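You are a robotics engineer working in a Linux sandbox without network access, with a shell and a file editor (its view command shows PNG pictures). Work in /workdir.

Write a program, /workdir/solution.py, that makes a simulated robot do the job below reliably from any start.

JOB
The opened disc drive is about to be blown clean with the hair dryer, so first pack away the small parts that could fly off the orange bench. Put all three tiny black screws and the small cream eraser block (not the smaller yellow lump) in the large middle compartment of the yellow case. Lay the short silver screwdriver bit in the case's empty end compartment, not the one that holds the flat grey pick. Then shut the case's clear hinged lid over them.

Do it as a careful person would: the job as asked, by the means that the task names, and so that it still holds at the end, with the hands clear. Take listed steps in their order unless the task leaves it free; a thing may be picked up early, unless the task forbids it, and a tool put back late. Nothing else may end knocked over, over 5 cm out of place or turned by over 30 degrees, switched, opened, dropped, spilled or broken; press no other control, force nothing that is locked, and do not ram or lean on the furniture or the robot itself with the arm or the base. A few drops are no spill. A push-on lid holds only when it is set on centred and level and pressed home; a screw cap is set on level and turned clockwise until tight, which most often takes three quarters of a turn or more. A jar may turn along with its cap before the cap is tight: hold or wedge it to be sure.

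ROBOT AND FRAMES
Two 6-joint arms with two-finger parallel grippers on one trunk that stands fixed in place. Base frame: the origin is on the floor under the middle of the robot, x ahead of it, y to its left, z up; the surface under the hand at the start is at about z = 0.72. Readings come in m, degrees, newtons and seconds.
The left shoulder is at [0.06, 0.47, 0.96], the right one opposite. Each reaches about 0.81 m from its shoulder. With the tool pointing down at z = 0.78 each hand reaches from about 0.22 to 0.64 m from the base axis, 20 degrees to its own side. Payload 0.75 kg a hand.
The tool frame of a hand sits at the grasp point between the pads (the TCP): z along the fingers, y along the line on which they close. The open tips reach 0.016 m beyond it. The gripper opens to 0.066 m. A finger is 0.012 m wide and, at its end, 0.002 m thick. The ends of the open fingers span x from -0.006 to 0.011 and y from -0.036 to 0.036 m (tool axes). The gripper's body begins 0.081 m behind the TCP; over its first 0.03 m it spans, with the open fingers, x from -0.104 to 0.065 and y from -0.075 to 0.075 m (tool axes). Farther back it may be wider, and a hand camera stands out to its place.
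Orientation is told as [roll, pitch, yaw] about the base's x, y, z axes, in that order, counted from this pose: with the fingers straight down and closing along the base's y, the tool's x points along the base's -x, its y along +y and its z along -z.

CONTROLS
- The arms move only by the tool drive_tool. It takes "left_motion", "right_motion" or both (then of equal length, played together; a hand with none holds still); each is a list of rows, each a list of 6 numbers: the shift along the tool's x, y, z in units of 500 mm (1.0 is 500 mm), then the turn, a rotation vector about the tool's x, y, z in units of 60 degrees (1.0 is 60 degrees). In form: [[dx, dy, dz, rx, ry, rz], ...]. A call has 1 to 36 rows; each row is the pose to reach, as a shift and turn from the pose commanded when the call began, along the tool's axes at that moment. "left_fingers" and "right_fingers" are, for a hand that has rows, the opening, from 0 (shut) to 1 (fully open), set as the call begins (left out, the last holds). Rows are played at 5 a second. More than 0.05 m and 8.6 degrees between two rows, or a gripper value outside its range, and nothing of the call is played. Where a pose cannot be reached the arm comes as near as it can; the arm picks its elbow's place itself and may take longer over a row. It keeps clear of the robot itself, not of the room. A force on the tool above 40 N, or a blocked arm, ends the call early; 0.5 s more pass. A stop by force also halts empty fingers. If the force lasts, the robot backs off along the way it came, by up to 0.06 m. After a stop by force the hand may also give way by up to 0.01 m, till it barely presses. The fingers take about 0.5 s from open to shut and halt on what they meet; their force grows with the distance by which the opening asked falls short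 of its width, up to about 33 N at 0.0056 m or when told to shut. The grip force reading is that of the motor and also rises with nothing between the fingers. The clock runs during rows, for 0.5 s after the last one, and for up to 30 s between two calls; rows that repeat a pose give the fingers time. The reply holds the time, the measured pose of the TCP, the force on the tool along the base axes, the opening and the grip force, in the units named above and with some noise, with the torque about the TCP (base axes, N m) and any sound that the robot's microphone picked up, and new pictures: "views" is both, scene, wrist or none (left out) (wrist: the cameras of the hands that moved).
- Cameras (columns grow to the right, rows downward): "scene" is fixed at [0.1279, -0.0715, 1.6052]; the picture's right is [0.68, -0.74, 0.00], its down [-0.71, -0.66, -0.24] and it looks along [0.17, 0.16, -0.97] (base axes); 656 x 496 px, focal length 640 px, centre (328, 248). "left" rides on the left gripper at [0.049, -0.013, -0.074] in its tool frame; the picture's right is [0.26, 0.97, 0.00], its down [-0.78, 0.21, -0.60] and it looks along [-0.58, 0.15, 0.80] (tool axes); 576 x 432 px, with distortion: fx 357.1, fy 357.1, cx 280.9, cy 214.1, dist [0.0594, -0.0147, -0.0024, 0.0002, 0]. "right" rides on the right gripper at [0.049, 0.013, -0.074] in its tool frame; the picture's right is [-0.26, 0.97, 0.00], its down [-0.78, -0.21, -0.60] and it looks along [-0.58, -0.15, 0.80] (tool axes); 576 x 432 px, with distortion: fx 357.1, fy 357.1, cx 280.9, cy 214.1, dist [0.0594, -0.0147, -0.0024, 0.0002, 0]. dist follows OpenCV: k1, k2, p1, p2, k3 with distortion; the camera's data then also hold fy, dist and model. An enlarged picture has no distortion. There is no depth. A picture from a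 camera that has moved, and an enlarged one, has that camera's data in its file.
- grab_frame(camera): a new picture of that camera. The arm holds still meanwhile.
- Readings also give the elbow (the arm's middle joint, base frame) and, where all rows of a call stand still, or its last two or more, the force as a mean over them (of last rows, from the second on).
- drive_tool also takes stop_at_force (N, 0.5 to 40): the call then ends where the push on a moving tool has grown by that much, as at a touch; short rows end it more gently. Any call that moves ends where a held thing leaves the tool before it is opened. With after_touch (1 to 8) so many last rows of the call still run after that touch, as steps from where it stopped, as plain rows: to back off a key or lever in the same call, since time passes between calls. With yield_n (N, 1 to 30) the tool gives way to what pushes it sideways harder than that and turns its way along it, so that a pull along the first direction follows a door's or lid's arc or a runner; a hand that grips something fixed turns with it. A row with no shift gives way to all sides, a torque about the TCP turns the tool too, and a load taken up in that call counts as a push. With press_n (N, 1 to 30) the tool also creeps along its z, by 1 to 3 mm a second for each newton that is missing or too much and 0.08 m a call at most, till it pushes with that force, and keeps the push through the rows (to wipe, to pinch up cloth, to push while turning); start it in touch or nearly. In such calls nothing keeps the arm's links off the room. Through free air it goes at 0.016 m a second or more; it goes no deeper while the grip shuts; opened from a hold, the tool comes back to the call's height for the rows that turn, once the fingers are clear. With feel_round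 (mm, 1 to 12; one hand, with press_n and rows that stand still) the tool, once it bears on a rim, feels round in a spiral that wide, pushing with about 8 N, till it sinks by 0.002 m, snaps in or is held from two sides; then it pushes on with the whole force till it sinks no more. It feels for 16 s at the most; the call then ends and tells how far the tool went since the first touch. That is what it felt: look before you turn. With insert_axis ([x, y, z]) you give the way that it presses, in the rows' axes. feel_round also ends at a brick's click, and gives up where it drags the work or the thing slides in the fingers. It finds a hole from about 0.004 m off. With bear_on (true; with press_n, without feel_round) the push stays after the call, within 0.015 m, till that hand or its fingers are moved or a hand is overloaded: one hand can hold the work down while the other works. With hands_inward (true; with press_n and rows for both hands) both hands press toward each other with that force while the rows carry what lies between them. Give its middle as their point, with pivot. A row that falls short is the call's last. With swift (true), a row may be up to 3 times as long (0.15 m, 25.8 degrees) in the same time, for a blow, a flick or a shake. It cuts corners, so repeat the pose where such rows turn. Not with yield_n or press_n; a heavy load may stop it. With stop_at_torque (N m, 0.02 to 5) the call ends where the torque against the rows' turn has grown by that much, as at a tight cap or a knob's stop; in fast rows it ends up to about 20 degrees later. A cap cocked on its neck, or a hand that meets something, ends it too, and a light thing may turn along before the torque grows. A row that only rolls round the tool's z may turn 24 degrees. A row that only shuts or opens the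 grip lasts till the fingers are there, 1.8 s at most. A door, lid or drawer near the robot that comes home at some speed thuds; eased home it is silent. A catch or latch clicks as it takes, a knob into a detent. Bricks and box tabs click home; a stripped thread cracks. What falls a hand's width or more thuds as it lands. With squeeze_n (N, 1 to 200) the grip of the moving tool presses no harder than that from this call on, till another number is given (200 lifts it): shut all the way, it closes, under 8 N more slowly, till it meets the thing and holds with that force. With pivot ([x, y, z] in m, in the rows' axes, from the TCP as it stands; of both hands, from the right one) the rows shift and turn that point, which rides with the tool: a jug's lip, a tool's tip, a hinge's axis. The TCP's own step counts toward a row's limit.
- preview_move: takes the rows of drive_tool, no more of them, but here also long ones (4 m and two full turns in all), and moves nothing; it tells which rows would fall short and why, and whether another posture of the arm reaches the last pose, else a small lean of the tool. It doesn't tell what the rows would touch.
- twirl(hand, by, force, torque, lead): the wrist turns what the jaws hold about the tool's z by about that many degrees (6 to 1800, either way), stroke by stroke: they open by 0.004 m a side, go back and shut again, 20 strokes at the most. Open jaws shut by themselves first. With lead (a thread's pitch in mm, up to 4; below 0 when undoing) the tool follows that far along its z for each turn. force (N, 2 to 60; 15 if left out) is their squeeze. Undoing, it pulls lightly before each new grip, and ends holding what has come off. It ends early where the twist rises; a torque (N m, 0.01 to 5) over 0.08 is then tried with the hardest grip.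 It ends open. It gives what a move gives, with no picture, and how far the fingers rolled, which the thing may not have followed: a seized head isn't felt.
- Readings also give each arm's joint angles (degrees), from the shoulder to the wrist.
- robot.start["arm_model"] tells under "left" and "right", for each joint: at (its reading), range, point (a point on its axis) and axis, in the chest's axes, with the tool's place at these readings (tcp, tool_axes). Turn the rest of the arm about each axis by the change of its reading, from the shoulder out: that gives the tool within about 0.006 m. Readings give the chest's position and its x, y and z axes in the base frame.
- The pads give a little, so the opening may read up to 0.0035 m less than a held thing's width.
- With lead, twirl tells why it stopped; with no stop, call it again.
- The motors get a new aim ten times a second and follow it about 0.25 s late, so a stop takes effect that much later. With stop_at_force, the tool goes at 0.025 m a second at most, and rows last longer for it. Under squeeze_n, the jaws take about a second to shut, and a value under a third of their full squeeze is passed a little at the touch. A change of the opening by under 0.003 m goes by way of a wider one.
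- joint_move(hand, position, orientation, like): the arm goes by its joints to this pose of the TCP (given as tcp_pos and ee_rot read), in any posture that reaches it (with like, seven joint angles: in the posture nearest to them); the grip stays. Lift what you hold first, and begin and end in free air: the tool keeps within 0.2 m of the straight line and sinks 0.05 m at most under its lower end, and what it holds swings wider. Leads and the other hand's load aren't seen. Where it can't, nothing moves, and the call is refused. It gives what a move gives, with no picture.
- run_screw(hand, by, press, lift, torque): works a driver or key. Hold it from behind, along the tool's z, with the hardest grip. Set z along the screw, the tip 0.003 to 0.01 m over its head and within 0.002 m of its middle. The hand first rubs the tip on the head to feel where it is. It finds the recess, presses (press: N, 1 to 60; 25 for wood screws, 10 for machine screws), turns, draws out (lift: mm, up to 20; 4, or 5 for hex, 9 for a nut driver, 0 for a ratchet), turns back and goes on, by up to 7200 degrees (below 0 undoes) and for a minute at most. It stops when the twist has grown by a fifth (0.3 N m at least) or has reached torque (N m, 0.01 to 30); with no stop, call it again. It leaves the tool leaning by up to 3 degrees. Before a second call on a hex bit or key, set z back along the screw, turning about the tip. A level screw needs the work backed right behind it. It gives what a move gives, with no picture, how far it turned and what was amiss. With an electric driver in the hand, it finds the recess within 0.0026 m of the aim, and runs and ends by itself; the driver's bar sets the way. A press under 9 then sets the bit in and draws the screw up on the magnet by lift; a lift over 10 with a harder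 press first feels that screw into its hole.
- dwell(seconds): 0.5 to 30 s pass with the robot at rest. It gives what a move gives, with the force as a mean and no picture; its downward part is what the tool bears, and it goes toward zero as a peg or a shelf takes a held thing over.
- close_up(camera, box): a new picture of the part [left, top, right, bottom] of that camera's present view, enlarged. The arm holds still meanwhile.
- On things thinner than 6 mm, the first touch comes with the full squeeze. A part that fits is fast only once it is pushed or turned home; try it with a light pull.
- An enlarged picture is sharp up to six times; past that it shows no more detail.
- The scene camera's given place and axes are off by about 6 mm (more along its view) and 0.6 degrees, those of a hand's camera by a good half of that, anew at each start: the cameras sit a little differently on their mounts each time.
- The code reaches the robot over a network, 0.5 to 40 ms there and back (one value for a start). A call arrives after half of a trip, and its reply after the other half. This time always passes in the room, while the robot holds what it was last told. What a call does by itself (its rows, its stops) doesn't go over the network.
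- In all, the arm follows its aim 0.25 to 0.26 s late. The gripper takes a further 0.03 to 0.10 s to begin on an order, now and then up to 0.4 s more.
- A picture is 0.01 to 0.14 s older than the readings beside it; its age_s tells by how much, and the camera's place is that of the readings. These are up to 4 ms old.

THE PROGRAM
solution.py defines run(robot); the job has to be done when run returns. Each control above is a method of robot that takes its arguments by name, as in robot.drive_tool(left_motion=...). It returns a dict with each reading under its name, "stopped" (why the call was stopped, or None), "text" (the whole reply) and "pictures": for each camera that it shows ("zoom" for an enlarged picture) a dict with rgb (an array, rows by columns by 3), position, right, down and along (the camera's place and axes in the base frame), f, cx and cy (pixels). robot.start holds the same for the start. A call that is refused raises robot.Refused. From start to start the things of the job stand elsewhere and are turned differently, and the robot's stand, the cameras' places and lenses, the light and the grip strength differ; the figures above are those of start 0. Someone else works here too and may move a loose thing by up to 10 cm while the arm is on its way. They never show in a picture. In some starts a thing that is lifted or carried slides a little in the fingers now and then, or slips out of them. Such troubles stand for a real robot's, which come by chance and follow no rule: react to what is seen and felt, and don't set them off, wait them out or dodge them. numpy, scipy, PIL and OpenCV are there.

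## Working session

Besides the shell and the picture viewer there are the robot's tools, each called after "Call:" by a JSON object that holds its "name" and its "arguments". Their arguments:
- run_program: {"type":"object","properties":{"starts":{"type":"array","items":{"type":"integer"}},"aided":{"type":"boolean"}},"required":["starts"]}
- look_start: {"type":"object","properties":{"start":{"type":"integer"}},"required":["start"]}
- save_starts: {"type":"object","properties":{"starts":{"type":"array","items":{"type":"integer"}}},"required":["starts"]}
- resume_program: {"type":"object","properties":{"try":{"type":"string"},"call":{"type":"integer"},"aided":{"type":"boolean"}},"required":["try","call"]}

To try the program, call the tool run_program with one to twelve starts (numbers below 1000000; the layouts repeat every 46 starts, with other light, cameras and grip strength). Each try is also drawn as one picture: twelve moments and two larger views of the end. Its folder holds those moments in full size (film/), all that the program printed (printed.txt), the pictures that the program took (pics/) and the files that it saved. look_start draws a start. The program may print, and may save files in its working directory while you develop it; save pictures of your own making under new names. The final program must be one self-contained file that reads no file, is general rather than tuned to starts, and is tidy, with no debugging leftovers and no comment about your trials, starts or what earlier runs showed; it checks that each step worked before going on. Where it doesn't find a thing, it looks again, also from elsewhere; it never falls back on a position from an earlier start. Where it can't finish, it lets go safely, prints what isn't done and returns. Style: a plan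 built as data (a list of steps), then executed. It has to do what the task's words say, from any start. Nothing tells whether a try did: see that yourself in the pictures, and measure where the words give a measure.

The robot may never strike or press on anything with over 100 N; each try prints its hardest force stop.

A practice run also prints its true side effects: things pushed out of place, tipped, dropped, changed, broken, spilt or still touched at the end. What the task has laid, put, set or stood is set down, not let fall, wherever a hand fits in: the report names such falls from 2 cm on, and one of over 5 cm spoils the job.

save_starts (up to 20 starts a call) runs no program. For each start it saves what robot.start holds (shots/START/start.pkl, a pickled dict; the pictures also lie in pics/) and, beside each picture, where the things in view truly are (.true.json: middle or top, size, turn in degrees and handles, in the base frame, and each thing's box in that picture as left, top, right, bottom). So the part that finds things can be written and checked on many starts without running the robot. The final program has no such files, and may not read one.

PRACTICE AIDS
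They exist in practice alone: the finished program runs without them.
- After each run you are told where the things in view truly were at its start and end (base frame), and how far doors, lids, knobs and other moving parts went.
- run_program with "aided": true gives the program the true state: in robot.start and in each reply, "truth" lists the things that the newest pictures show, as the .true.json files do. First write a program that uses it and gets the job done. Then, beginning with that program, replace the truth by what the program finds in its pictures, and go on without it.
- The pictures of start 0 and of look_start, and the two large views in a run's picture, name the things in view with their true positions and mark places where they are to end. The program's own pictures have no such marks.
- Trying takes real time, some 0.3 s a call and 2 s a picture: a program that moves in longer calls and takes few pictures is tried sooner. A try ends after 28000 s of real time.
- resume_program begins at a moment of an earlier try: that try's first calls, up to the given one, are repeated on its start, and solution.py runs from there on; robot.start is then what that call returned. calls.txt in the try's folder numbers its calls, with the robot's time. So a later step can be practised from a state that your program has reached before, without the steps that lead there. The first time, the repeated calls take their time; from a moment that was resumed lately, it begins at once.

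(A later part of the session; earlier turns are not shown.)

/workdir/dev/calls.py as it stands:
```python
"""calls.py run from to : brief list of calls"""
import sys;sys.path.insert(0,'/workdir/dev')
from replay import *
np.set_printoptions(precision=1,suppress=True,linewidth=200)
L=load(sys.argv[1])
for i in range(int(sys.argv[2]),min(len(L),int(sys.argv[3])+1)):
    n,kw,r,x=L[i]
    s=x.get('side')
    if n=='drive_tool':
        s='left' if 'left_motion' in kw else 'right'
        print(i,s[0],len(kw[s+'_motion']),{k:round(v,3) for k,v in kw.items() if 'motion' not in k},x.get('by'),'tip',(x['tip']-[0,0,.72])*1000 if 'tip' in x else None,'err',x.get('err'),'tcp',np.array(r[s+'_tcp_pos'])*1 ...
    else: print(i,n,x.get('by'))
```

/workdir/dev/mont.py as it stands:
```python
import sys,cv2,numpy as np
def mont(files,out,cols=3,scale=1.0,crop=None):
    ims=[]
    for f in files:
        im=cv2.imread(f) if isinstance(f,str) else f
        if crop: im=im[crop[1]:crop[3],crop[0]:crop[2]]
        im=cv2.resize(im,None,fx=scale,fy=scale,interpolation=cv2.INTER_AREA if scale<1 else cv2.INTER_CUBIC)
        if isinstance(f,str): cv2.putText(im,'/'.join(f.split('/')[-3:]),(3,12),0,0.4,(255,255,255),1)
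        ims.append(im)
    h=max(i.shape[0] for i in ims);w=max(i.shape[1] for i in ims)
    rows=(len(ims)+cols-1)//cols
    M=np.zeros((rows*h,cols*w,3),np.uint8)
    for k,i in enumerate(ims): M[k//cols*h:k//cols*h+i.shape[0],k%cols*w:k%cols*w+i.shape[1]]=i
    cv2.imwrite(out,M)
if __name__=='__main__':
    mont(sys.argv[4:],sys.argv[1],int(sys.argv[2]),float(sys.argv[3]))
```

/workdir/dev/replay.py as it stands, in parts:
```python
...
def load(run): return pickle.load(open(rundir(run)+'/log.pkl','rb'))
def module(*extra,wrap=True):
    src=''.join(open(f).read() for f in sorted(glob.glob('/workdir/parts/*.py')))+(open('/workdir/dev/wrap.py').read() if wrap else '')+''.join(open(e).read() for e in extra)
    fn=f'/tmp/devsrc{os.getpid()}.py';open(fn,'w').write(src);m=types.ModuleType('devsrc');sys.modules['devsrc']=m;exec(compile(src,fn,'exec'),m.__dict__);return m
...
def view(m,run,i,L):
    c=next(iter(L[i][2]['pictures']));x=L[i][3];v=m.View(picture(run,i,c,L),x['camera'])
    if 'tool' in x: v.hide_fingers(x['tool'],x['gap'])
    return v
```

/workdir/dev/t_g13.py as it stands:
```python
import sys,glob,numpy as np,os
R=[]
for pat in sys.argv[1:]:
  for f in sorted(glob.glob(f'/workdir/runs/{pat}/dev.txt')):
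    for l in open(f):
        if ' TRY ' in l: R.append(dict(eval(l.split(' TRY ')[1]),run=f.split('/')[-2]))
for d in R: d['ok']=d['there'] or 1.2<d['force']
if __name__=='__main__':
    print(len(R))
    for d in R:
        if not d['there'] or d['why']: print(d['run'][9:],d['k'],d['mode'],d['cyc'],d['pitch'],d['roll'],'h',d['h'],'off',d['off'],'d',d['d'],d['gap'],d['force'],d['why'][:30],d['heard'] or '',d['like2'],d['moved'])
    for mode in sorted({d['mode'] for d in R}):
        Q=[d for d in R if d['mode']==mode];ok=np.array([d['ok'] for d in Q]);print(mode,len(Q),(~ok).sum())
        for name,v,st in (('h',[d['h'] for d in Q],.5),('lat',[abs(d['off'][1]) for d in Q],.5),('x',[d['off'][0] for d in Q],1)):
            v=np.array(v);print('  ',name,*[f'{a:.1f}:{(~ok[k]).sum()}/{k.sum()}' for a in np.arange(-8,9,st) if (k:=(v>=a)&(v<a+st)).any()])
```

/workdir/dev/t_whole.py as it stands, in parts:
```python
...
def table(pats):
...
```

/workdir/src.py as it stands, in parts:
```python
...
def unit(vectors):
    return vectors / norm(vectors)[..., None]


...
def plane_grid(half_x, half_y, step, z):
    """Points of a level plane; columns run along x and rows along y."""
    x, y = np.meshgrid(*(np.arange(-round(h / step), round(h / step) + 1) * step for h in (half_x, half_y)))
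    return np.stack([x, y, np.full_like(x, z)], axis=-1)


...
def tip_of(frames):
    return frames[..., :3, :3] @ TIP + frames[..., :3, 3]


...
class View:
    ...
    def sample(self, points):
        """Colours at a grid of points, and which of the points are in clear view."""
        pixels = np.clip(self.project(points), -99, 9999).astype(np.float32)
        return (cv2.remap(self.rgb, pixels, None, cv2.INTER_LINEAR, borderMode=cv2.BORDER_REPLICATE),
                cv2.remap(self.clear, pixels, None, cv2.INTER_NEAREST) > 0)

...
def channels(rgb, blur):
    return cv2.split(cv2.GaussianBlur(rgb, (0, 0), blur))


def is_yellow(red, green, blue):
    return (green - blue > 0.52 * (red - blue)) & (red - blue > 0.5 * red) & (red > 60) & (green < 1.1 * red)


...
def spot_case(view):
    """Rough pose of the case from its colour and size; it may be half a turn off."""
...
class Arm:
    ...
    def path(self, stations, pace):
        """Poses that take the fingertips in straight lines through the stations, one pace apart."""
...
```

```bash
cd /workdir; cat dev/replay.py; cat > dev/t_lat.py <<'E'
import sys;sys.path.insert(0,'/workdir/dev')
from t_g13 import R
from replay import *
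m=module();Ls={};A=[];B=[]
for d in R:
    L=Ls.get(d['run']) or Ls.setdefault(d['run'],load('/workdir/runs/'+d['run']))
    k=d['k'];si=next(j for j in range(k,0,-1) if 'centre' in L[j][3]);c=L[si][3]['centre']
    T=L[k][3]['tool'];tip=m.tip_of(T);hx=m.unit(T[:3,0]*[1,1,0]);hy=m.unit(T[:3,1]*[1,1,0])
    if d['cyc']==0: A.append((d['off'][0]+(tip-c)@hx*1e3,d['off'][1]+(tip-c)@hy*1e3,d['pitch'],d['surface'],d['side']=='left'))
A=np.array(A);print(len(A))
for s in (0,1):
    k=A[:,4]==s;print(s,k.sum(),A[k,:2].mean(0),A[k,:2].std(0),np.abs(A[k,:2]).max(0),np.corrcoef(A[k].T[[0,1,3]])[2])
E
python dev/t_lat.py '04[789]*'
```

```text
"""load(run) -> log with pictures; module(extra) -> program namespace with dev hooks; Replay(run) -> robot feeding logged replies"""
import pickle,glob,cv2,numpy as np,types,sys,os
def rundir(run): return sorted(glob.glob(f'/workdir/runs/{run}'))[0] if not run.startswith('/') else run
def picture(run,i,c,L):
    p=dict(L[i][2]['pictures'][c]);p['rgb']=cv2.imread(picfile(run,i,c,L))[...,::-1].copy();return p
def picfile(run,i,c,L): return sorted(glob.glob(f'{rundir(run)}/pics/*_{c}.png'),key=lambda f:int(os.path.basename(f).split('_')[0]))[sum(c in e[2]['pictures'] for e in L[:i])]
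def load(run): return pickle.load(open(rundir(run)+'/log.pkl','rb'))
def module(*extra,wrap=True):
    src=''.join(open(f).read() for f in sorted(glob.glob('/workdir/parts/*.py')))+(open('/workdir/dev/wrap.py').read() if wrap else '')+''.join(open(e).read() for e in extra)
    fn=f'/tmp/devsrc{os.getpid()}.py';open(fn,'w').write(src);m=types.ModuleType('devsrc');sys.modules['devsrc']=m;exec(compile(src,fn,'exec'),m.__dict__);return m
class End(BaseException): pass
class Replay:
    class Refused(Exception): pass
    def __init__(s,run,until=None):
        s.run=run;s.L=load(run);s.i=0;s.until=until or len(s.L)-1;s.start=s.reply(0)
    def reply(s,i):
        r=dict(s.L[i][2]);r['pictures']={c:picture(s.run,i,c,s.L) for c in r['pictures']};return r
    def __getattr__(s,name):
        def f(**kw):
            s.i+=1
            if s.i>s.until or s.L[s.i][0]!=name: raise End(s.i,name)
            return s.reply(s.i)
        return f
def view(m,run,i,L):
    c=next(iter(L[i][2]['pictures']));x=L[i][3];v=m.View(picture(run,i,c,L),x['camera'])
    if 'tool' in x: v.hide_fingers(x['tool'],x['gap'])
    return v
101
0 74 [-0.2  -0.08] [0.65 0.61] [1.96 1.59] [-0.01  0.26  1.  ]
1 27 [-0.12 -0.03] [0.38 0.57] [1.08 1.08] [ 0.02 -0.36  1.  ]
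```

```bash
cd /workdir; cat > /tmp/t1.py <<'E'
import sys;sys.path.insert(0,'/workdir/dev')
from t_whole import *
R=table(['029*','030*','039*','040*','041*','043*','044*','045*','046*'])
for r in R:
    if not r['up']: print(r['run'],r['k'],r['pitch'],r['roll'],r['off'],r['seq'],r['ok'],r['moved'])
from collections import Counter
U=[r for r in R if r['up'] and r['run'][:3] in('040','041','045','046')]
print(sorted(Counter((r['pitch']) for r in U).items()));print(sorted(Counter(abs(r['roll']) for r in U).items()))
print(sorted(Counter(len(r['seq']) for r in U if r['run'][:3]>'044').items()))
print([r['seq'] for r in U if r['run'][:3]>'044'])
E
python /tmp/t1.py
```

```text
029/66 775 30.0 0.0 [-2.87  0.5 ] [(3.4, 13), (3.4, 13), (15.6, 0)] False [ 9. -3.]
029/66 787 30.0 0.0 [-2.94  0.41] [(3.6, 11), (3.6, 12), (15.6, 0)] False [ 7. -2.]
029/66 799 30.0 0.0 [-2.88  0.46] [(3.4, 11), (3.4, 11), (15.6, 0)] False [6. 0.]
029/66 812 30.0 0.0 [-3.75  0.13] [(3.6, 11), (3.6, 11), (15.6, 0)] False [4. 0.]
029/66 1022 30.0 0.0 [-3.11 -0.3 ] [(3.4, 9), (3.1, 13), (15.1, 0)] False [10.  1.]
029/66 1038 30.0 0.0 [-3.11  0.09] [(3.6, 10), (3.4, 15), (15.3, 0)] False [9. 1.]
029/66 1051 30.0 0.0 [-2.88  0.46] [(3.4, 10), (3.1, 14), (14.8, 0)] False [8. 1.]
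029/66 1063 30.0 0.0 [-2.51  0.12] [(3.4, 10), (3.1, 14), (15.1, 1)] False [ 6. -1.]
029/66 1253 35.0 0.0 [-2.84 -0.45] [(3.4, 8), (3.1, 13), (15.1, 0)] False [9. 2.]
029/66 1270 35.0 0.0 [-3.7   0.33] [(3.4, 8), (3.1, 12), (15.1, 0)] False [9. 3.]
029/66 1283 35.0 0.0 [-4.06 -0.59] [(3.4, 8), (3.1, 12), (15.1, 0)] False [8. 2.]
029/66 1296 35.0 0.0 [-2.91 -0.23] [(3.4, 8), (3.1, 12), (15.1, 0)] False [ 7. -1.]
029/81 888 5.0 0.0 [-0.53 -0.49] [(3.3, 7), (3.3, 13), (15.2, 0)] False [-3.  9.]
029/81 900 5.0 0.0 [0.03 0.45] [(3.7, 9), (3.5, 14), (15.5, 0)] False [ 6. -6.]
029/81 913 5.0 0.0 [-1.41  0.16] [(3.4, 7), (3.1, 14), (15.2, 0)] False [-1.  4.]
029/81 925 5.0 0.0 [-0.49 -0.07] [(3.5, 8), (3.3, 13), (15.3, 0)] False [ 5. -3.]
029/81 1122 5.0 0.0 [-0.89  0.01] [(3.4, 7), (3.3, 13), (15.2, 0)] False [2. 2.]
029/81 1154 5.0 0.0 [-2.1   0.72] [(3.5, 8), (2.9, 27), (15.2, 0)] False [-0. -1.]
029/81 1183 5.0 0.0 [-1.18  0.64] [(3.6, 7), (0.0, 24), (15.9, 0)] False [0. 1.]
029/81 1369 5.0 0.0 [-0.05  0.59] [(3.4, 8), (3.1, 15), (15.2, 0)] False [643. 765.]
029/81 1382 5.0 0.0 [-0.51 -0.08] [(3.6, 9), (3.5, 14), (15.5, 0)] False [-642. -766.]
029/81 1394 5.0 0.0 [-0.5   0.11] [(3.5, 7), (3.3, 13), (15.4, 0)] False [766. 641.]
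029/81 1409 5.0 0.0 [-0.52  0.36] [(3.5, 9), (3.5, 14), (15.5, 0)] False [-764. -643.]
029/85 182 5.0 0.0 [-0.49  0.91] [(3.4, 14), (3.4, 14), (15.6, 0)] False [ 5. -3.]
029/85 195 5.0 0.0 [-0.36  0.4 ] [(3.4, 13), (3.4, 12), (15.3, 0)] False [ 4. -1.]
029/85 209 5.0 0.0 [-0.2  -0.05] [(3.4, 14), (3.4, 13), (15.6, 0)] False [ 3. -0.]
029/85 391 5.0 0.0 [-0.69  1.35] [(3.4, 14), (3.4, 13), (16.1, 2)] False [ 6. -6.]
029/85 403 0.0 0.0 [ 0.1  -1.31] [(3.1, 12), (3.1, 12), (15.3, 0)] False [-5.  3.]
029/85 415 5.0 0.0 [-0.54  0.03] [(3.4, 13), (3.4, 14), (16.4, 2)] False [ 4. -2.]
029/85 427 5.0 5.0 [-0.59 -1.05] [(3.1, 12), (3.4, 12), (15.3, 0)] False [-4.  2.]
029/85 455 0.0 0.0 [ 0.04 -0.92] [(2.3, 8), (2.1, 15), (16.1, 0)] False [-9.  4.]
029/85 467 5.0 0.0 [-1.11  0.69] [(3.4, 14), (3.4, 13), (15.3, 0)] False [10. -2.]
029/85 479 0.0 0.0 [-0.12 -0.77] [(3.4, 13), (3.4, 12), (15.1, 0)] False [-8.  3.]
029/85 491 5.0 0.0 [-0.23 -0.26] [(3.1, 11), (3.1, 15), (15.1, 0)] False [ 9. -0.]
029/85 601 5.0 -5.0 [-1.44  0.56] [(3.4, 12), (3.4, 12), (15.1, 0)] False [  3. -10.]
029/85 613 0.0 5.0 [ 0.87 -2.68] [(2.1, 0), (15.1, 0)] False [-5.  9.]
029/85 641 0.0 -5.0 [0.28 0.15] [(3.6, 0), (15.6, 0)] False [1. 1.]
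029/85 670 0.0 0.0 [ 0.57 -0.68] [(3.4, 13), (3.4, 14), (15.3, 0)] False [-5. -0.]
029/85 698 5.0 0.0 [-0.55 -1.28] [(3.4, 13), (3.4, 12), (15.3, 0)] False [-4.  9.]
029/85 711 5.0 0.0 [-0.46  1.05] [(3.4, 13), (3.4, 13), (15.6, 1)] False [ 5. -6.]
029/85 724 5.0 0.0 [-0.19 -1.98] [(3.4, 12), (3.4, 12), (15.1, 0)] False [-3.  5.]
029/85 736 5.0 0.0 [-0.6  -0.35] [(3.4, 13), (3.4, 13), (15.3, 0)] False [-3.  5.]
029/85 851 0.0 0.0 [2.7  0.17] [(3.4, 14), (3.4, 13), (15.6, 0)] False [ 1. -3.]
029/85 865 5.0 -5.0 [-0.4   1.98] [(3.4, 12), (3.4, 13), (15.3, 0)] False [-2.  2.]
029/85 877 5.0 -5.0 [-1.38 -0.31] [(3.4, 12), (3.4, 12), (15.3, 0)] False [-3.  3.]
029/85 892 0.0 0.0 [2.59 1.76] [(2.1, 0), (16.1, 0)] False [ 4. -4.]
029/85 919 0.0 0.0 [ 0.95 -0.05] [(3.4, 14), (3.4, 14), (15.6, 0)] False [-6.  5.]
029/85 932 5.0 0.0 [-0.46 -0.25] [(3.4, 14), (3.4, 13), (15.6, 0)] False [ 6. -2.]
029/85 944 0.0 0.0 [-0.24 -0.26] [(3.4, 13), (3.4, 13), (15.6, 0)] False [-4.  3.]
029/85 956 0.0 0.0 [-0.7   0.19] [(3.4, 14), (3.4, 14), (15.6, 0)] False [-3.  2.]
029/85 1072 5.0 -5.0 [-0.48  0.3 ] [(3.1, 12), (3.1, 13), (15.1, 0)] False [5. 3.]
029/85 1084 0.0 5.0 [-0.17  0.48] [(3.4, 13), (3.4, 13), (15.3, 0)] False [-3. -1.]
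029/85 1096 5.0 -5.0 [-1.01  1.37] [(3.4, 12), (3.4, 12), (15.3, 0)] False [ 3. -0.]
029/85 1108 -5.0 5.0 [ 1.11 -0.88] [(3.4, 13), (3.4, 13), (15.1, 0)] False [-4.  0.]
029/85 1136 0.0 0.0 [0.3  0.53] [(3.4, 14), (3.4, 13), (15.3, 0)] False [-8.  3.]
029/85 1148 5.0 0.0 [ 0.39 -0.21] [(3.4, 14), (3.4, 13), (15.3, 0)] False [ 7. -0.]
029/85 1160 0.0 0.0 [-0.48 -0.33] [(3.1, 12), (3.1, 12), (15.1, 0)] False [-4.  2.]
029/85 1172 0.0 0.0 [-0.39  0.67] [(3.4, 12), (3.4, 12), (15.3, 0)] False [-4.  2.]
029/85 1292 -10.0 0.0 [0.21 0.37] [(3.4, 12), (3.4, 12), (15.3, 0)] False [-0. -2.]
029/85 1304 10.0 0.0 [-0.6  -0.02] [(3.4, 13), (3.4, 12), (15.1, 0)] False [2. 0.]
029/85 1316 -10.0 0.0 [ 1.38 -0.08] [(3.4, 11), (3.1, 16), (15.1, 0)] False [ 0. -1.]
029/85 1329 10.0 0.0 [-0.99  0.63] [(3.1, 12), (3.1, 13), (15.1, 0)] False [2. 1.]
029/85 1357 0.0 0.0 [-0.49  0.36] [(3.4, 13), (3.4, 13), (15.1, 0)] False [ -0. 999.]
029/85 1369 5.0 0.0 [-1.56  0.11] [(3.4, 12), (3.4, 12), (15.3, 0)] False [  -3. -999.]
029/85 1381 0.0 0.0 [-0.35  0.38] [(3.4, 12), (3.4, 12), (15.1, 0)] False [178. 983.]
029/85 1397 5.0 0.0 [-1.64 -0.21] [(3.4, 13), (3.4, 12), (15.1, 0)] False [  -1. -999.]
030/93 165 0.0 0.0 [-1.72  0.1 ] [(3.4, 8), (3.4, 13)] True None
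030/93 204 -15.0 -10.0 [1.49 0.91] [(2.0, 2), (1.0, 32)] True None
039/305 130 5.0 0.0 [ 0.4  -1.53] [(3.0, 10), (3.0, 15)] True None
046/141 178 40.0 15.0 [-2.98 -1.32] [(0.8, 0)] False [ 1. 40.]
046/149 203 10.0 -5.0 [-1.67  1.55] [(2.9, 7)] False [ 3. -1.]
[(-20.0, 1), (-15.0, 3), (-10.0, 12), (-5.0, 22), (0.0, 76), (5.0, 6), (10.0, 2), (15.0, 1), (20.0, 6), (25.0, 6), (30.0, 7), (35.0, 6), (40.0, 4)]
[(0.0, 144), (5.0, 5), (10.0, 2), (15.0, 1)]
[(1, 53), (2, 20), (3, 1), (4, 1), (5, 1), (6, 1), (7, 1)]
[[(2.5, 0), (1.8, 4)], [(2.0, 4)], [(2.0, 3)], [(1.8, 3)], [(1.8, 3)], [(1.8, 2)], [(2.2, 0), (1.9, 4)], [(2.2, 0), (1.9, 4)], [(1.9, 3)], [(1.8, 3)], [(1.8, 4)], [(2.2, 0), (0.5, 0)], [(2.2, 0), (1.8, 4)], [(1.6, 4)], [(2.0, 3)], [(2.0, 3)], [(1.9, 4)], [(1.9, 2)], [(1.9, 5)], [(2.5, 0), (1.9, 3)], [(1.7, 3)], [(2.3, 0), (1.7, 4)], [(2.0, 2)], [(2.0, 2)], [(2.0, 3)], [(1.9, 4)], [(1.9, 2)], [(1.9, 3)], [(1.9, 4)], [(1.9, 3)], [(1.9, 3)], [(1.9, 3)], [(2.2, 0), (1.9, 3)], [(1.9, 0), (1.9, 0), (1.9, 0), (1.9, 0), (1.5, 0), (1.2, 0)], [(1.9, 2)], [(1.8, 3)], [(1.8, 3)], [(2.0, 4)], [(2.3, 0), (1.7, 3)], [(2.0, 0), (2.3, 0), (2.0, 3)], [(2.6, 0), (2.0, 2)], [(1.7, 4)], [(1.7, 4)], [(2.0, 0), (2.0, 0), (2.0, 0), (2.0, 0), (2.0, 0), (2.0, 0), (0.3, 0)], [(2.2, 0), (1.7, 4)], [(1.9, 2)], [(1.9, 3)], [(1.0, 32)], [(2.2, 0), (1.8, 4)], [(1.8, 4)], [(1.0, 0)], [(2.2, 0), (1.8, 5)], [(1.8, 5)], [(2.2, 0), (1.8, 4)], [(2.2, 0), (1.8, 4)], [(1.8, 4)], [(1.8, 4)], [(1.9, 2)], [(2.1, 1), (2.0, 3)], [(1.8, 3)], [(2.1, 2)], [(1.8, 3)], [(1.8, 2)], [(1.9, 3)], [(1.1, 26)], [(1.9, 2)], [(1.9, 0), (1.9, 0), (2.3, 0), (0.4, 0)], [(2.3, 0), (1.9, 4)], [(1.9, 4)], [(2.4, 0), (1.9, 4)], [(1.9, 3)], [(1.6, 5)], [(2.2, 0), (1.6, 5)], [(1.9, 2)], [(1.8, 2)], [(1.1, 30)], [(2.2, 1), (1.8, 4)], [(1.9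, 0), (1.9, 0), (1.9, 0), (1.9, 0), (0.4, 0)]]
```

```bash
cd /workdir; cat dev/g11.py; cat dev/t_g11.py; cat parts/20_case.py | sed -n 1,75p
```

```text
def trial(robot):
    job = Job(robot); job.survey(); job.calibrate('left'); job.calibrate('right')
    rng = np.random.default_rng(int(abs(job.room.case[0, 3]) * 1e5))
    part = None; used = []
    for n in range(170):
        if len(LOG) > 1700: break
        try:
            if part is None or n % 10 == 0:
                if n: job.survey()
                ps = sorted((p for p in job.loose(SCREW) if p.doubt < .35 and not p.in_case and not any(norm(p.centre - u) < 12 * MM for u in used)), key=lambda p: p.centre[1])
                if not ps: break
                part = ps[n // 10 % len(ps)]
            job.tried = job.tried[-1:] if rng.random() < .7 else []
            try: grip = job.approach(part, SCREW.spots[0])
            except Trouble: job.missed.append(part); raise
            arm = grip.arm; part = grip.part
            if not part.upright: used.append(part.centre); part = None; continue
            job.straddle(grip)
            floor = tip_of(grip.holding())[2] - grip.height
            k = len(LOG) - 1
            s2, like = part, 1.; off = carry(invert(arm.tool()), s2.centre) / MM; off0 = carry(invert(arm.tool()), part.centre) / MM
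            z0 = (arm.tip()[2] - floor) / MM; why = ''; mode = (1.35, 1.55, 1.55, 1.7)[n % 4]; G['LEAST_GAP'] = mode * MM; after = []; z1 = 0
            try:
                if arm.nip(False):
                    z1 = (arm.tip()[2] - floor) / MM
                    if n > 60 or n % 7 == 0:
                        here = arm.tool(); up = raised(grip.holding(), CARRY_HEIGHT, True)
                        for st, pace, tol in (([up], 6, 5), ([backed_off(up, 10 * MM) @ pose(rotation=turn(2, .3)), up], 20, 5), ([shifted(here, UP * 4 * MM)], 5, 2.5), ([here], 3, 1.5)):
                            arm.move(st, pace * MM, tol * MM); after.append((round(arm.read('finger_gap') / MM, 1), arm.read('finger_force')))
                else: why = 'nonip'; z1 = (arm.tip()[2] - floor) / MM
            except Trouble as t: why = 'left' if 'held' in str(t) else ''
            ok = arm.read('finger_gap') > .5 * MM and not why
            off1 = carry(invert(arm.tool()), s2.centre) / MM
            seq = [(round(e[2][arm.side + '_finger_gap'] / MM, 1), round(e[2][arm.side + '_finger_force'], 1)) for e in LOG[k + 1:] if e[1].get(arm.side + '_fingers', 1) < .087]
            say('TRY', repr(dict(k=k, ok=bool(ok), mode=mode, pitch=round(grip.pitch / DEG), roll=round(grip.roll / DEG), z=[round(float(z), 1) for z in (z0, z1, grip.surface / MM)], off=off.round(1).tolist(), off0=off0.round(1).tolist(), off1=off1.round(1).tolist(), like=round(like, 2), xy=(part.centre[:2] / MM).round().tolist(), side=arm.side, seq=seq, why=why, after=after)))
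            arm.set_fingers(grip.width + GRASP_ROOM, 2, True, squeeze_n=200)
            arm.glide([backed_off(grip.holding(), HOVER)], 10 * MM)
            if not ok: part = None
        except Trouble:
            part = None
import sys;sys.path.insert(0,'/workdir/dev')
from t_g10 import *
from collections import Counter
for d in R:
    d['jam']=any(f>12 and g<2.5 for g,f in d['seq'])
    if not d['ok']: print(d['run'].split('t')[-1],d['k'],d['mode'],d['pitch'],d['z'],d['seq'][:3],len(d['seq']),d['why'],d['after'],'moved',d['moved'])
for mode in sorted({d['mode'] for d in R}):
    Q=[d for d in R if d['mode']==mode];A=[d for d in Q if d['after']]
    print(mode,len(Q),'fail',sum(not d['ok'] for d in Q),'jam',sum(d['jam'] for d in Q),'nips',sorted(Counter(len(d['seq']) for d in Q).items()),'F',np.percentile([d['seq'][-1][1] for d in Q if d['ok'] and d['seq']],[0,5,50,90]),'carried',len(A),'minF',np.percentile([min(f for g,f in d['after']) for d in A],[0,5,50]))
# ---------------------------------------------------------------- the case
# Its frame lies on the bench under its middle: x runs from the empty end to the
# end with the pick, and y from the hinge to the front.

RIM = 18 * MM
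FLOOR = 3 * MM
DIVIDERS = np.array([-35.5, 23.5]) * MM
HINGE = np.array([0, -41, 17]) * MM
LID_BLOCK = np.array([[-57, 0, -2], [57, 80, 3]]) * MM
LID_EDGES = np.array([[x, y, 1] for x in (-56, 56) for y in range(10, 76, 2)]
                     + [[x, 77, 1] for x in range(-56, 57, 2)]) * MM
CASE_CORNERS = np.array(list(itertools.product((-67, 67), (-43, 39), (0, 18)))) * MM
# Edges of the rim in mm: the axis across the edge, its place on that axis, the
# side on which the bright rim lies, and its extent.
RIM_EDGES = [(0, -66.7, 1, -34, 35), (0, -57.1, -1, -32, 30), (0, 57.1, 1, -32, 30), (0, 66.7, -1, -34, 35),
             (1, 39.0, -1, -62, 62), (1, 32.9, 1, -54, 54), (1, -34.9, -1, -54, 54),
             (1, -38.5, 1, -63, -52), (1, -38.5, 1, 50, 62)]


def rim_pieces():
    """Short pieces of the rim's edges: middles, directions toward the bright side, half extents."""
    pieces = []
    for axis, place, side, start, end in RIM_EDGES:
        across, along = np.eye(3)[axis], np.eye(3)[1 - axis]
        cuts = np.linspace(start, end, round((end - start) / 10) + 1)
        pieces += [((across * place + along * (a + b) / 2) * MM + UP * RIM, across * side, along * (b - a) / 2 * MM)
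                   for a, b in zip(cuts, cuts[1:])]
    return [np.array(column) for column in zip(*pieces)]


RIM_MIDDLES, RIM_NORMALS, RIM_SPANS = rim_pieces()


def brightness(rgb):
    return np.log(rgb[..., 1] + 12)


def search_rim(view, case, reach, turns, scales):
    """Coarse search round a guess: rays of the rim's pieces where its pattern matches best."""
    half = reach + 90 * MM
    rgb, clear = view.sample(carry(case, plane_grid(half, half, MM, RIM)))
    level = cv2.GaussianBlur(brightness(rgb), (0, 0), 1.2)
    usable = ndimage.binary_erosion(clear, iterations=3)
    slope_y, slope_x = (slope * usable for slope in np.gradient(level))
    middle, span = round(half / MM), round(reach / MM)
    best_score, best = -np.inf, None
    for angle in turns:
        rotation = turn(2, angle)
        slopes = [np.tanh(8 * (slope_x * rotation[0, k] + slope_y * rotation[1, k])) for k in (0, 1)]
        for scale in scales:
            middles = (RIM_MIDDLES * [scale, scale, 1]) @ rotation.T
            score = np.zeros((2 * span + 1, 2 * span + 1))
            for (column, row), normal in zip(np.rint(middles[:, :2] / MM).astype(int) + middle, RIM_NORMALS):
                axis = int(normal[1] != 0)
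                score += normal[axis] * slopes[axis][row - span:row + span + 1, column - span:column + span + 1]
            if score.max() > best_score:
                row, column = np.unravel_index(score.argmax(), score.shape)
                best_score, best = score.max(), middles + np.array([column - span, row - span, 0]) * MM
    return np.arange(len(best)), view.rays(view.project(carry(case, best)))


def trace_rim(view, case, gate):
    """Fine search: the rim's pieces that show within the gate of their expected places, and their rays."""
    offsets = np.arange(-gate - 1.5 * MM, gate + 1.5 * MM, 0.1 * MM)
    points = (RIM_MIDDLES[:, None, None] + RIM_SPANS[:, None, None] * np.linspace(-1, 1, 9)[:, None, None]
              + RIM_NORMALS[:, None, None] * offsets[:, None])
    rgb, clear = view.sample(carry(case, points.reshape(-1, len(offsets), 3)))
    slopes = ndimage.gaussian_filter1d(brightness(rgb), 3, axis=1, order=1).reshape(points.shape[:3]) * 10
    slopes = np.median(slopes, axis=1)
    peaks = (slopes == ndimage.maximum_filter1d(slopes, 7, axis=1)) & (np.abs(offsets) <= gate)
    scores = np.minimum(slopes, 0.3) * peaks * np.exp(-0.7 * (offsets / gate) ** 2)
    pieces = np.flatnonzero((scores.max(axis=1) > 0.06) & clear.reshape(len(points), -1).all(axis=1))
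    found = RIM_MIDDLES + RIM_NORMALS * offsets[scores.argmax(axis=1), None]
    return pieces, view.rays(view.project(carry(case, found[pieces])))
```

```bash
cd /workdir; grep -n -B6 -A6 "not in view" runs/046_start144/dev.txt | cut -c1-200; echo; grep -n "TROUBLE\|grip\|survey" runs/046_start149/dev.txt | head -30 | cut -c1-220
```

```text
47-196   glide [-45.63  -1.61  32.  ] err [ 0.7  -0.79  1.22]
48-210 survey [472.83 -58.99] 0.1 lid 110 s(648,-197|0.47) s(278,-44|0.31) s(278,110|0.34) b(385,-439|0.14) s+(18,-28|1.18) s+(6,15|1.18) s+(-2,22|1.21) b+(-43,-1|1.04) e+(-9,-22|1.05)
49-210 lid right [-0.7  -0.7  -0.09  0.06  0.06 -1.  ] t 0.6
50-214    !! None ['heard: click']
51-214   glide [-0.   21.   19.48] err [ 1.02 -1.42  2.86]
52-215   glide [-0. 21. 45.] err [2.47 2.15 1.41]
53:218 TROUBLE the yellow case is not in view
54:219 TROUBLE the yellow case is not in view
55-219 lid right [-0.7  -0.7  -0.17  0.12  0.12 -0.98] t 0.9
56-222   glide [-0.   21.   19.96] err [ 1.76 -0.78  2.87]
57-224   touch [ 2.09 -0.33  2.46]
58-228   touch [3.4  1.22 2.53]
59-229   glide [-0. 21. 45.] err [ 1.4  -0.55 -1.67]
60-243 survey [476.04 -55.41] -0.0 lid 0 s(649,-197|0.52) s(278,-44|0.32) s(278,110|0.34) b(385,-439|0.14)

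1:13 survey [493.54 -70.47] -0.2 lid 111 s(553,-268|0.26) s(668,-214|0.34) s(334,27|0.23) s(315,39|0.25) s(716,301|0.74) b(464,79|0.01) e(444,124|0.05)
4:43 grip screw [334.  27.] right [270.  -5.   0.] t 1.7
12:75 survey [493.56 -70.52] -0.2 lid 111 s(553,-268|0.27) s(668,-214|0.36) s(315,39|0.25) s(716,301|0.75) b(182,-384|0.70) b(464,79|0.01) e(444,124|0.06) s+(14,17|1.28)
13:75 grip screw [315.25  39.5 ] right [330.  -5.   0.] t 1.4
16:91 TROUBLE the screw is not properly in the fingers
17:105 survey [493.54 -70.51] -0.2 lid 111 s(553,-268|0.26) s(668,-214|0.34) s(316,40|0.25) s(716,301|0.73) e(185,-344|0.00) b(464,79|0.01) e(444,124|0.06) s+(14,17|1.27)
18:105 grip screw [316.5   40.75] right [240.   5.   0.] t 1.3
26:141 survey [493.54 -70.52] -0.2 lid 111 s(553,-268|0.27) s(668,-214|0.34) s(716,301|0.75) b(464,79|0.01) e(444,124|0.06) s+(19,-18|1.25) s+(14,17|1.28)
27:141 grip screw [ 553.  -268.5] right [270.   0.   0.] t 1.0
30:160 TROUBLE the right fingers feel nothing between them
31:174 survey [493.55 -70.51] -0.2 lid 111 s(562,-352|0.59) s(668,-214|0.35) s(716,301|0.74) b(182,-384|0.73) b(464,79|0.01) e(444,124|0.05) s+(19,-18|1.24) s+(14,17|1.28)
32:174 grip screw [ 668.89 -214.22] right [240.  25.   5.] t 0.6
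33:177 TROUBLE the screw is not where it was seen
34:190 survey [493.55 -70.52] -0.2 lid 111 s(562,-352|0.58) s(669,-214|0.36) s(716,301|0.75) b(464,79|0.01) e(444,124|0.05) s+(19,-18|1.25) s+(14,17|1.28)
35:190 grip screw [ 562.79 -352.05] right [45. 15.  0.] t 1.0
37:193 grip screw [ 562.47 -350.17] right [15. 10. -5.] t 0.7
41:204 TROUBLE the right arm stopped: stopped in row 4 (right hand): the held thing left the tool; the commanded pose is now the measured one
42:218 survey [493.55 -70.52] -0.2 lid 111 s(566,-351|0.47) s(669,-214|0.36) s(716,301|0.74) b(464,79|0.01) e(444,124|0.06) s+(19,-18|1.24) s+(14,17|1.27)
43:218 grip screw [ 566.25 -351.75] right [165. -20.   5.] t 2.0
44:221 TROUBLE the screw is not where it was seen
45:234 survey [493.55 -70.51] -0.2 lid 111 s(566,-351|0.48) s(668,-214|0.34) s(716,301|0.74) b(464,79|0.01) e(444,124|0.06) s+(19,-18|1.25) s+(14,17|1.28)
46:234 grip screw [ 668.89 -214.22] right [ 30. -20.  -5.] t 0.5
47:238 TROUBLE the screw is not where it was seen
48:251 survey [493.57 -70.51] -0.2 lid 111 s(566,-351|0.48) s(669,-214|0.35) s(716,301|0.73) b(464,79|0.01) e(444,124|0.06) s+(19,-18|1.25) s+(14,17|1.27)
49:251 grip screw [716.75 301.  ] left [285. -50.  15.] t 1.2
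50:254 TROUBLE the screw is not where it was seen
51:267 survey [493.56 -70.51] -0.2 lid 111 s(566,-351|0.48) s(669,-214|0.35) s(716,301|0.74) b(464,79|0.01) e(444,124|0.06) s+(19,-18|1.24) s+(14,17|1.28)
52:267 grip screw [ 566.25 -351.75] right [30. 40. 15.] t 1.7
53:271 TROUBLE the screw is not where it was seen
54:285 survey [493.56 -70.51] -0.2 lid 111 s(566,-351|0.50) s(668,-214|0.36) s(716,301|0.74) b(464,79|0.01) e(444,124|0.06) s+(19,-18|1.26) s+(14,17|1.28)
```

```bash
cd /workdir; sed -n 76,156p parts/20_case.py; cat dev/show.py; python dev/calls.py 046_start144 215 222
```

```text
def rim_misses(camera, case, pieces, rays):
    """By how many mm the rays pass their pieces of the rim."""
    hits = hit_level(invert(case) @ camera, rays, RIM)
    return ((hits - RIM_MIDDLES[pieces]) * RIM_NORMALS[pieces]).sum(axis=1) / MM


def robust_fit(misses, start, spread, scale):
    """Parameters that make the misses small and stay within about their spread of zero."""
    def residuals(x):
        raw = misses(x * spread) / scale
        return np.r_[raw / (1 + raw ** 2 / 2) ** 0.4, x]
    return least_squares(residuals, start / spread, method="lm", max_nfev=30 * len(start)).x * spread


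def fit_case(view, guess, spread, reach, turns, scales=(1.0,)):
    return refine_case(view, guess, spread, search_rim(view, guess, reach, turns, scales))


def refine_case(view, guess, spread, seen):
    """The case's pose near a guess, and the pieces of the rim that bear it out."""
    change = np.zeros(6)
    for scale, gate in ((1.0, 2.5 * MM), (0.6, 1.5 * MM), (0.35, MM), (0.3, MM)):
        change = robust_fit(lambda x: rim_misses(view.camera, guess @ nudge(x), *seen), change, spread, scale)
        seen = trace_rim(view, guess @ nudge(change), gate)
    case = guess @ nudge(change)
    return case, seen[0][np.abs(rim_misses(view.camera, case, *seen)) < 0.6]


def spot_case(view):
    """Rough pose of the case from its colour and size; it may be half a turn off."""
    grid = plane_grid(0.3, 0.45, 2 * MM, BENCH_Z + RIM) + [0.45, 0, 0]
    rgb, clear = view.sample(grid)
    mask = (is_yellow(*channels(rgb, 0.6)) & clear).astype(np.uint8)
    mask = cv2.morphologyEx(mask, cv2.MORPH_CLOSE, np.ones((5, 5), np.uint8))
    found = []
    for outline in cv2.findContours(mask, cv2.RETR_EXTERNAL, cv2.CHAIN_APPROX_NONE)[0]:
        centre, length, width, yaw = bounding_rectangle(grid[outline[:, 0, 1], outline[:, 0, 0]])
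        misfit = abs(length - 134 * MM) + abs(width - 82 * MM)
        if misfit < 35 * MM:
            found.append((misfit, on_bench(centre, yaw)))
    return min(found, key=lambda entry: entry[0])[1] if found else None


def inside_match(view, case):
    """How plainly the row of ribs and the dividers show where they belong; this tells the case's ends apart."""
    def strip(x, y, z, half_y):
        return view.sample(carry(case, plane_grid(3 * MM, half_y, 0.25 * MM, z) + [x, y, 0]))[0]

    red, green, _ = strip(-12.5 * MM, 18 * MM, 6 * MM, 9 * MM).mean(axis=1).T
    stripes = 100 * np.median(np.abs(ndimage.gaussian_filter1d(green / (red + 1), 2, order=1)))
    profiles = [np.median(brightness(strip(x, 0, 15 * MM, 28 * MM)), axis=0) for x in DIVIDERS]
    return stripes + sum(ndimage.white_tophat(profile, 13)[8:-8].max() for profile in profiles)


def bounding_rectangle(points):
    """Middle, length, width and direction of the smallest rectangle round points seen from above."""
    centre, sides, angle = cv2.minAreaRect((points[:, :2] / MM).astype(np.float32))
    return np.array(centre) * MM, max(sides) * MM, min(sides) * MM, (angle + 90 * (sides[0] < sides[1])) * DEG


def lid_frame(case, angle):
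    return case @ pose(HINGE, turn(0, angle))


def lid_corners(case, *angles):
    return np.vstack([carry(lid_frame(case, angle), block_points(LID_BLOCK, 1)) for angle in angles])


def measure_lid(view, case):
    """The angle at which the pale edges of the clear lid show best."""
    cells = MM / view.pixel_size(case[:3, 3])
    _, green, blue = channels(view.rgb, 0.4 * cells)
    pale = np.maximum(blue - green / 2, 0)
    lines = ndimage.maximum_filter(ndimage.white_tophat(pale, round(5 * cells)), round(2 * cells))
    angles = np.arange(181) * DEG
    pixels = np.array([view.project(carry(lid_frame(case, angle), LID_EDGES)) for angle in angles])
    strength = ndimage.map_coordinates(lines, [pixels[..., 1], pixels[..., 0]], order=1)
    return angles[np.tanh(strength / 15).mean(axis=1).argmax()]


"""show.py run cols scale  idx|by ... : montage of the program's pictures with projected fingertips and case rim"""
import sys;sys.path.insert(0,'/workdir/dev')
from replay import *
from mont import mont
m=module()
def draw(run,i,L,marks=True):
    v=view(m,run,i,L);x=L[i][3];im=np.ascontiguousarray(v.rgb[...,::-1].astype(np.uint8))
    def dots(P,c):
        for u in v.project(P):
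            if np.abs(u).max()<5000: cv2.circle(im,tuple(int(round(a)) for a in u),2,c,-1)
    if marks and 'tool' in x:
        dots(m.carry(x['tool'],[[.008,s*x['gap']/2,.0163] for s in (1,-1)]),(0,255,0))
        if x.get('case') is not None: dots(m.carry(x['case'],m.RIM_MIDDLES),(255,0,0))
    if marks and 'centre' in x: dots([x['centre']+np.array([np.cos(x['yaw']),np.sin(x['yaw']),0])*d for d in ((0,) if x['kind']=='screw' else (-.02,0,.02))],(255,255,0))
    cv2.putText(im,f"{os.path.basename(rundir(run))[4:]} {i} {x.get('by')}",(4,22),0,0.75,(255,255,255),2);return im
if __name__=='__main__':
    ims=[]
    for run in sorted(glob.glob('/workdir/runs/'+sys.argv[1])):
        L=load(run)
        for a in sys.argv[4:]:
            ims+=[draw(run,i,L,not os.environ.get('RAW')) for i in ([int(a)] if a.isdigit() else [i for i,e in enumerate(L) if e[3].get('by')==a and 'camera' in e[3]])]
    mont(ims,'/workdir/view/a.png',int(sys.argv[2]),float(sys.argv[3]));print(len(ims))
215 r 9 {} glide/g tip [475.2 -35.8  46.4] err [2.5 2.2 1.4] tcp [481.5 -44.7 782.6] F [16.8 16.7 -7.3] gap 0.0 15.4  
216 r 8 {} move/travel tip [475. -36. 134.] err [-0.2 -0.1 -1. ] tcp [481.2 -44.6 870.2] F [ 1.5  1.3 -7.6] gap 0.0 15.9  
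217 r 18 {'right_fingers': 1.0} move/travel tip [ 277.1 -397.3  244. ] err [0.1 2.7 0. ] tcp [ 284.5 -406.   979.6] F [10.8  5.1  1. ] gap 65.7 0.0  
218 grab_frame survey
219 grab_frame survey
220 r 17 {'right_fingers': 0.0} move/travel tip [474.1 -37.9 135.7] err [1.3 0.1 0.7] tcp [479.4 -47.6 872.1] F [-3.7 -3.1  2.6] gap 0.0 16.4  
221 r 8 {} move/travel tip [472.7 -39.4  35.5] err [-0.  -1.4 -0.5] tcp [478.2 -49.4 771.9] F [0.8 2.  4.5] gap 0.0 16.3  
222 r 18 {} glide/g tip [474.5 -38.8  22.8] err [ 1.8 -0.8  2.9] tcp [480.1 -48.9 759.3] F [-13.4 -12.1   6.7] gap 0.0 16.2  
```

```bash
cd /workdir; cat > /tmp/t2.py <<'E'
import sys;sys.path.insert(0,'/workdir/dev')
from replay import *
from mont import mont
m=module();run='046_start144';L=load(run);ims=[]
for i in [j for j,e in enumerate(L) if e[0]=='grab_frame'][-4:]:
    v=view(m,run,i,L);grid=m.plane_grid(.3,.45,.002,.738)+[.45,0,0];rgb,clear=v.sample(grid)
    mask=(m.is_yellow(*m.channels(rgb,.6))&clear).astype(np.uint8)
    r,c=225-28,150+12
    ims+=[cv2.resize(np.vstack([rgb[r-40:r+40,c-60:c+60,::-1].astype(np.uint8),cv2.cvtColor(mask[r-40:r+40,c-60:c+60]*255,8)]),None,fx=3,fy=3,interpolation=0)]
    print(i,m.spot_case(v) is not None,rgb[r-8:r+8,c-10:c+5].mean((0,1)),rgb[r-35:r-30,c-10:c+5].mean((0,1)))
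mont(ims,'/workdir/view/a.png',4,1)
E
python /tmp/t2.py
```

```text
199 True [136.44 111.52  60.19] [145.69  58.46  24.64]
218 False [155.6  143.36 118.55] [160.13  65.57  28.92]
219 False [155.7  143.49 118.69] [160.22  65.52  28.95]
232 True [158.7  147.14 121.95] [161.46  66.17  28.99]
```

View /workdir/view/a.png

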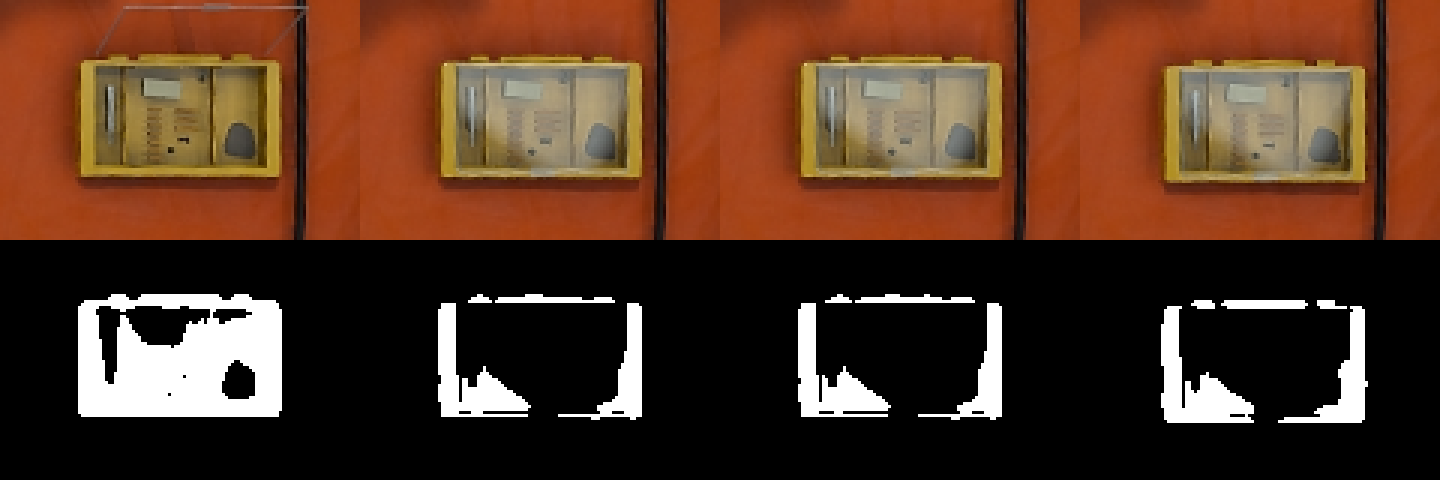

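```bash
cd /workdir; python dev/show.py 046_start149 4 0.6 177 193 221 238 254 271; grep -n "TROUBLE\|grip" runs/046_start149/dev.txt | sed -n 21,40p | cut -c1-120
```

```text
6
56:289 TROUBLE the screw is not where it was seen
58:302 grip screw [716.75 301.  ] left [285. -50.  15.] t 0.8
59:305 TROUBLE the screw is not where it was seen
61:318 grip screw [ 566.25 -351.75] right [345.  25.  -5.] t 1.3
62:321 TROUBLE the screw is not where it was seen
64:334 grip screw [716.75 301.  ] left [285. -50.  15.] t 0.8
65:337 TROUBLE the screw is not where it was seen
83:391 TROUBLE the screw is not in its compartment
101:444 TROUBLE the screw is not in its compartment
119:497 TROUBLE the screw is not in its compartment
137:550 TROUBLE the screw is not in its compartment
```

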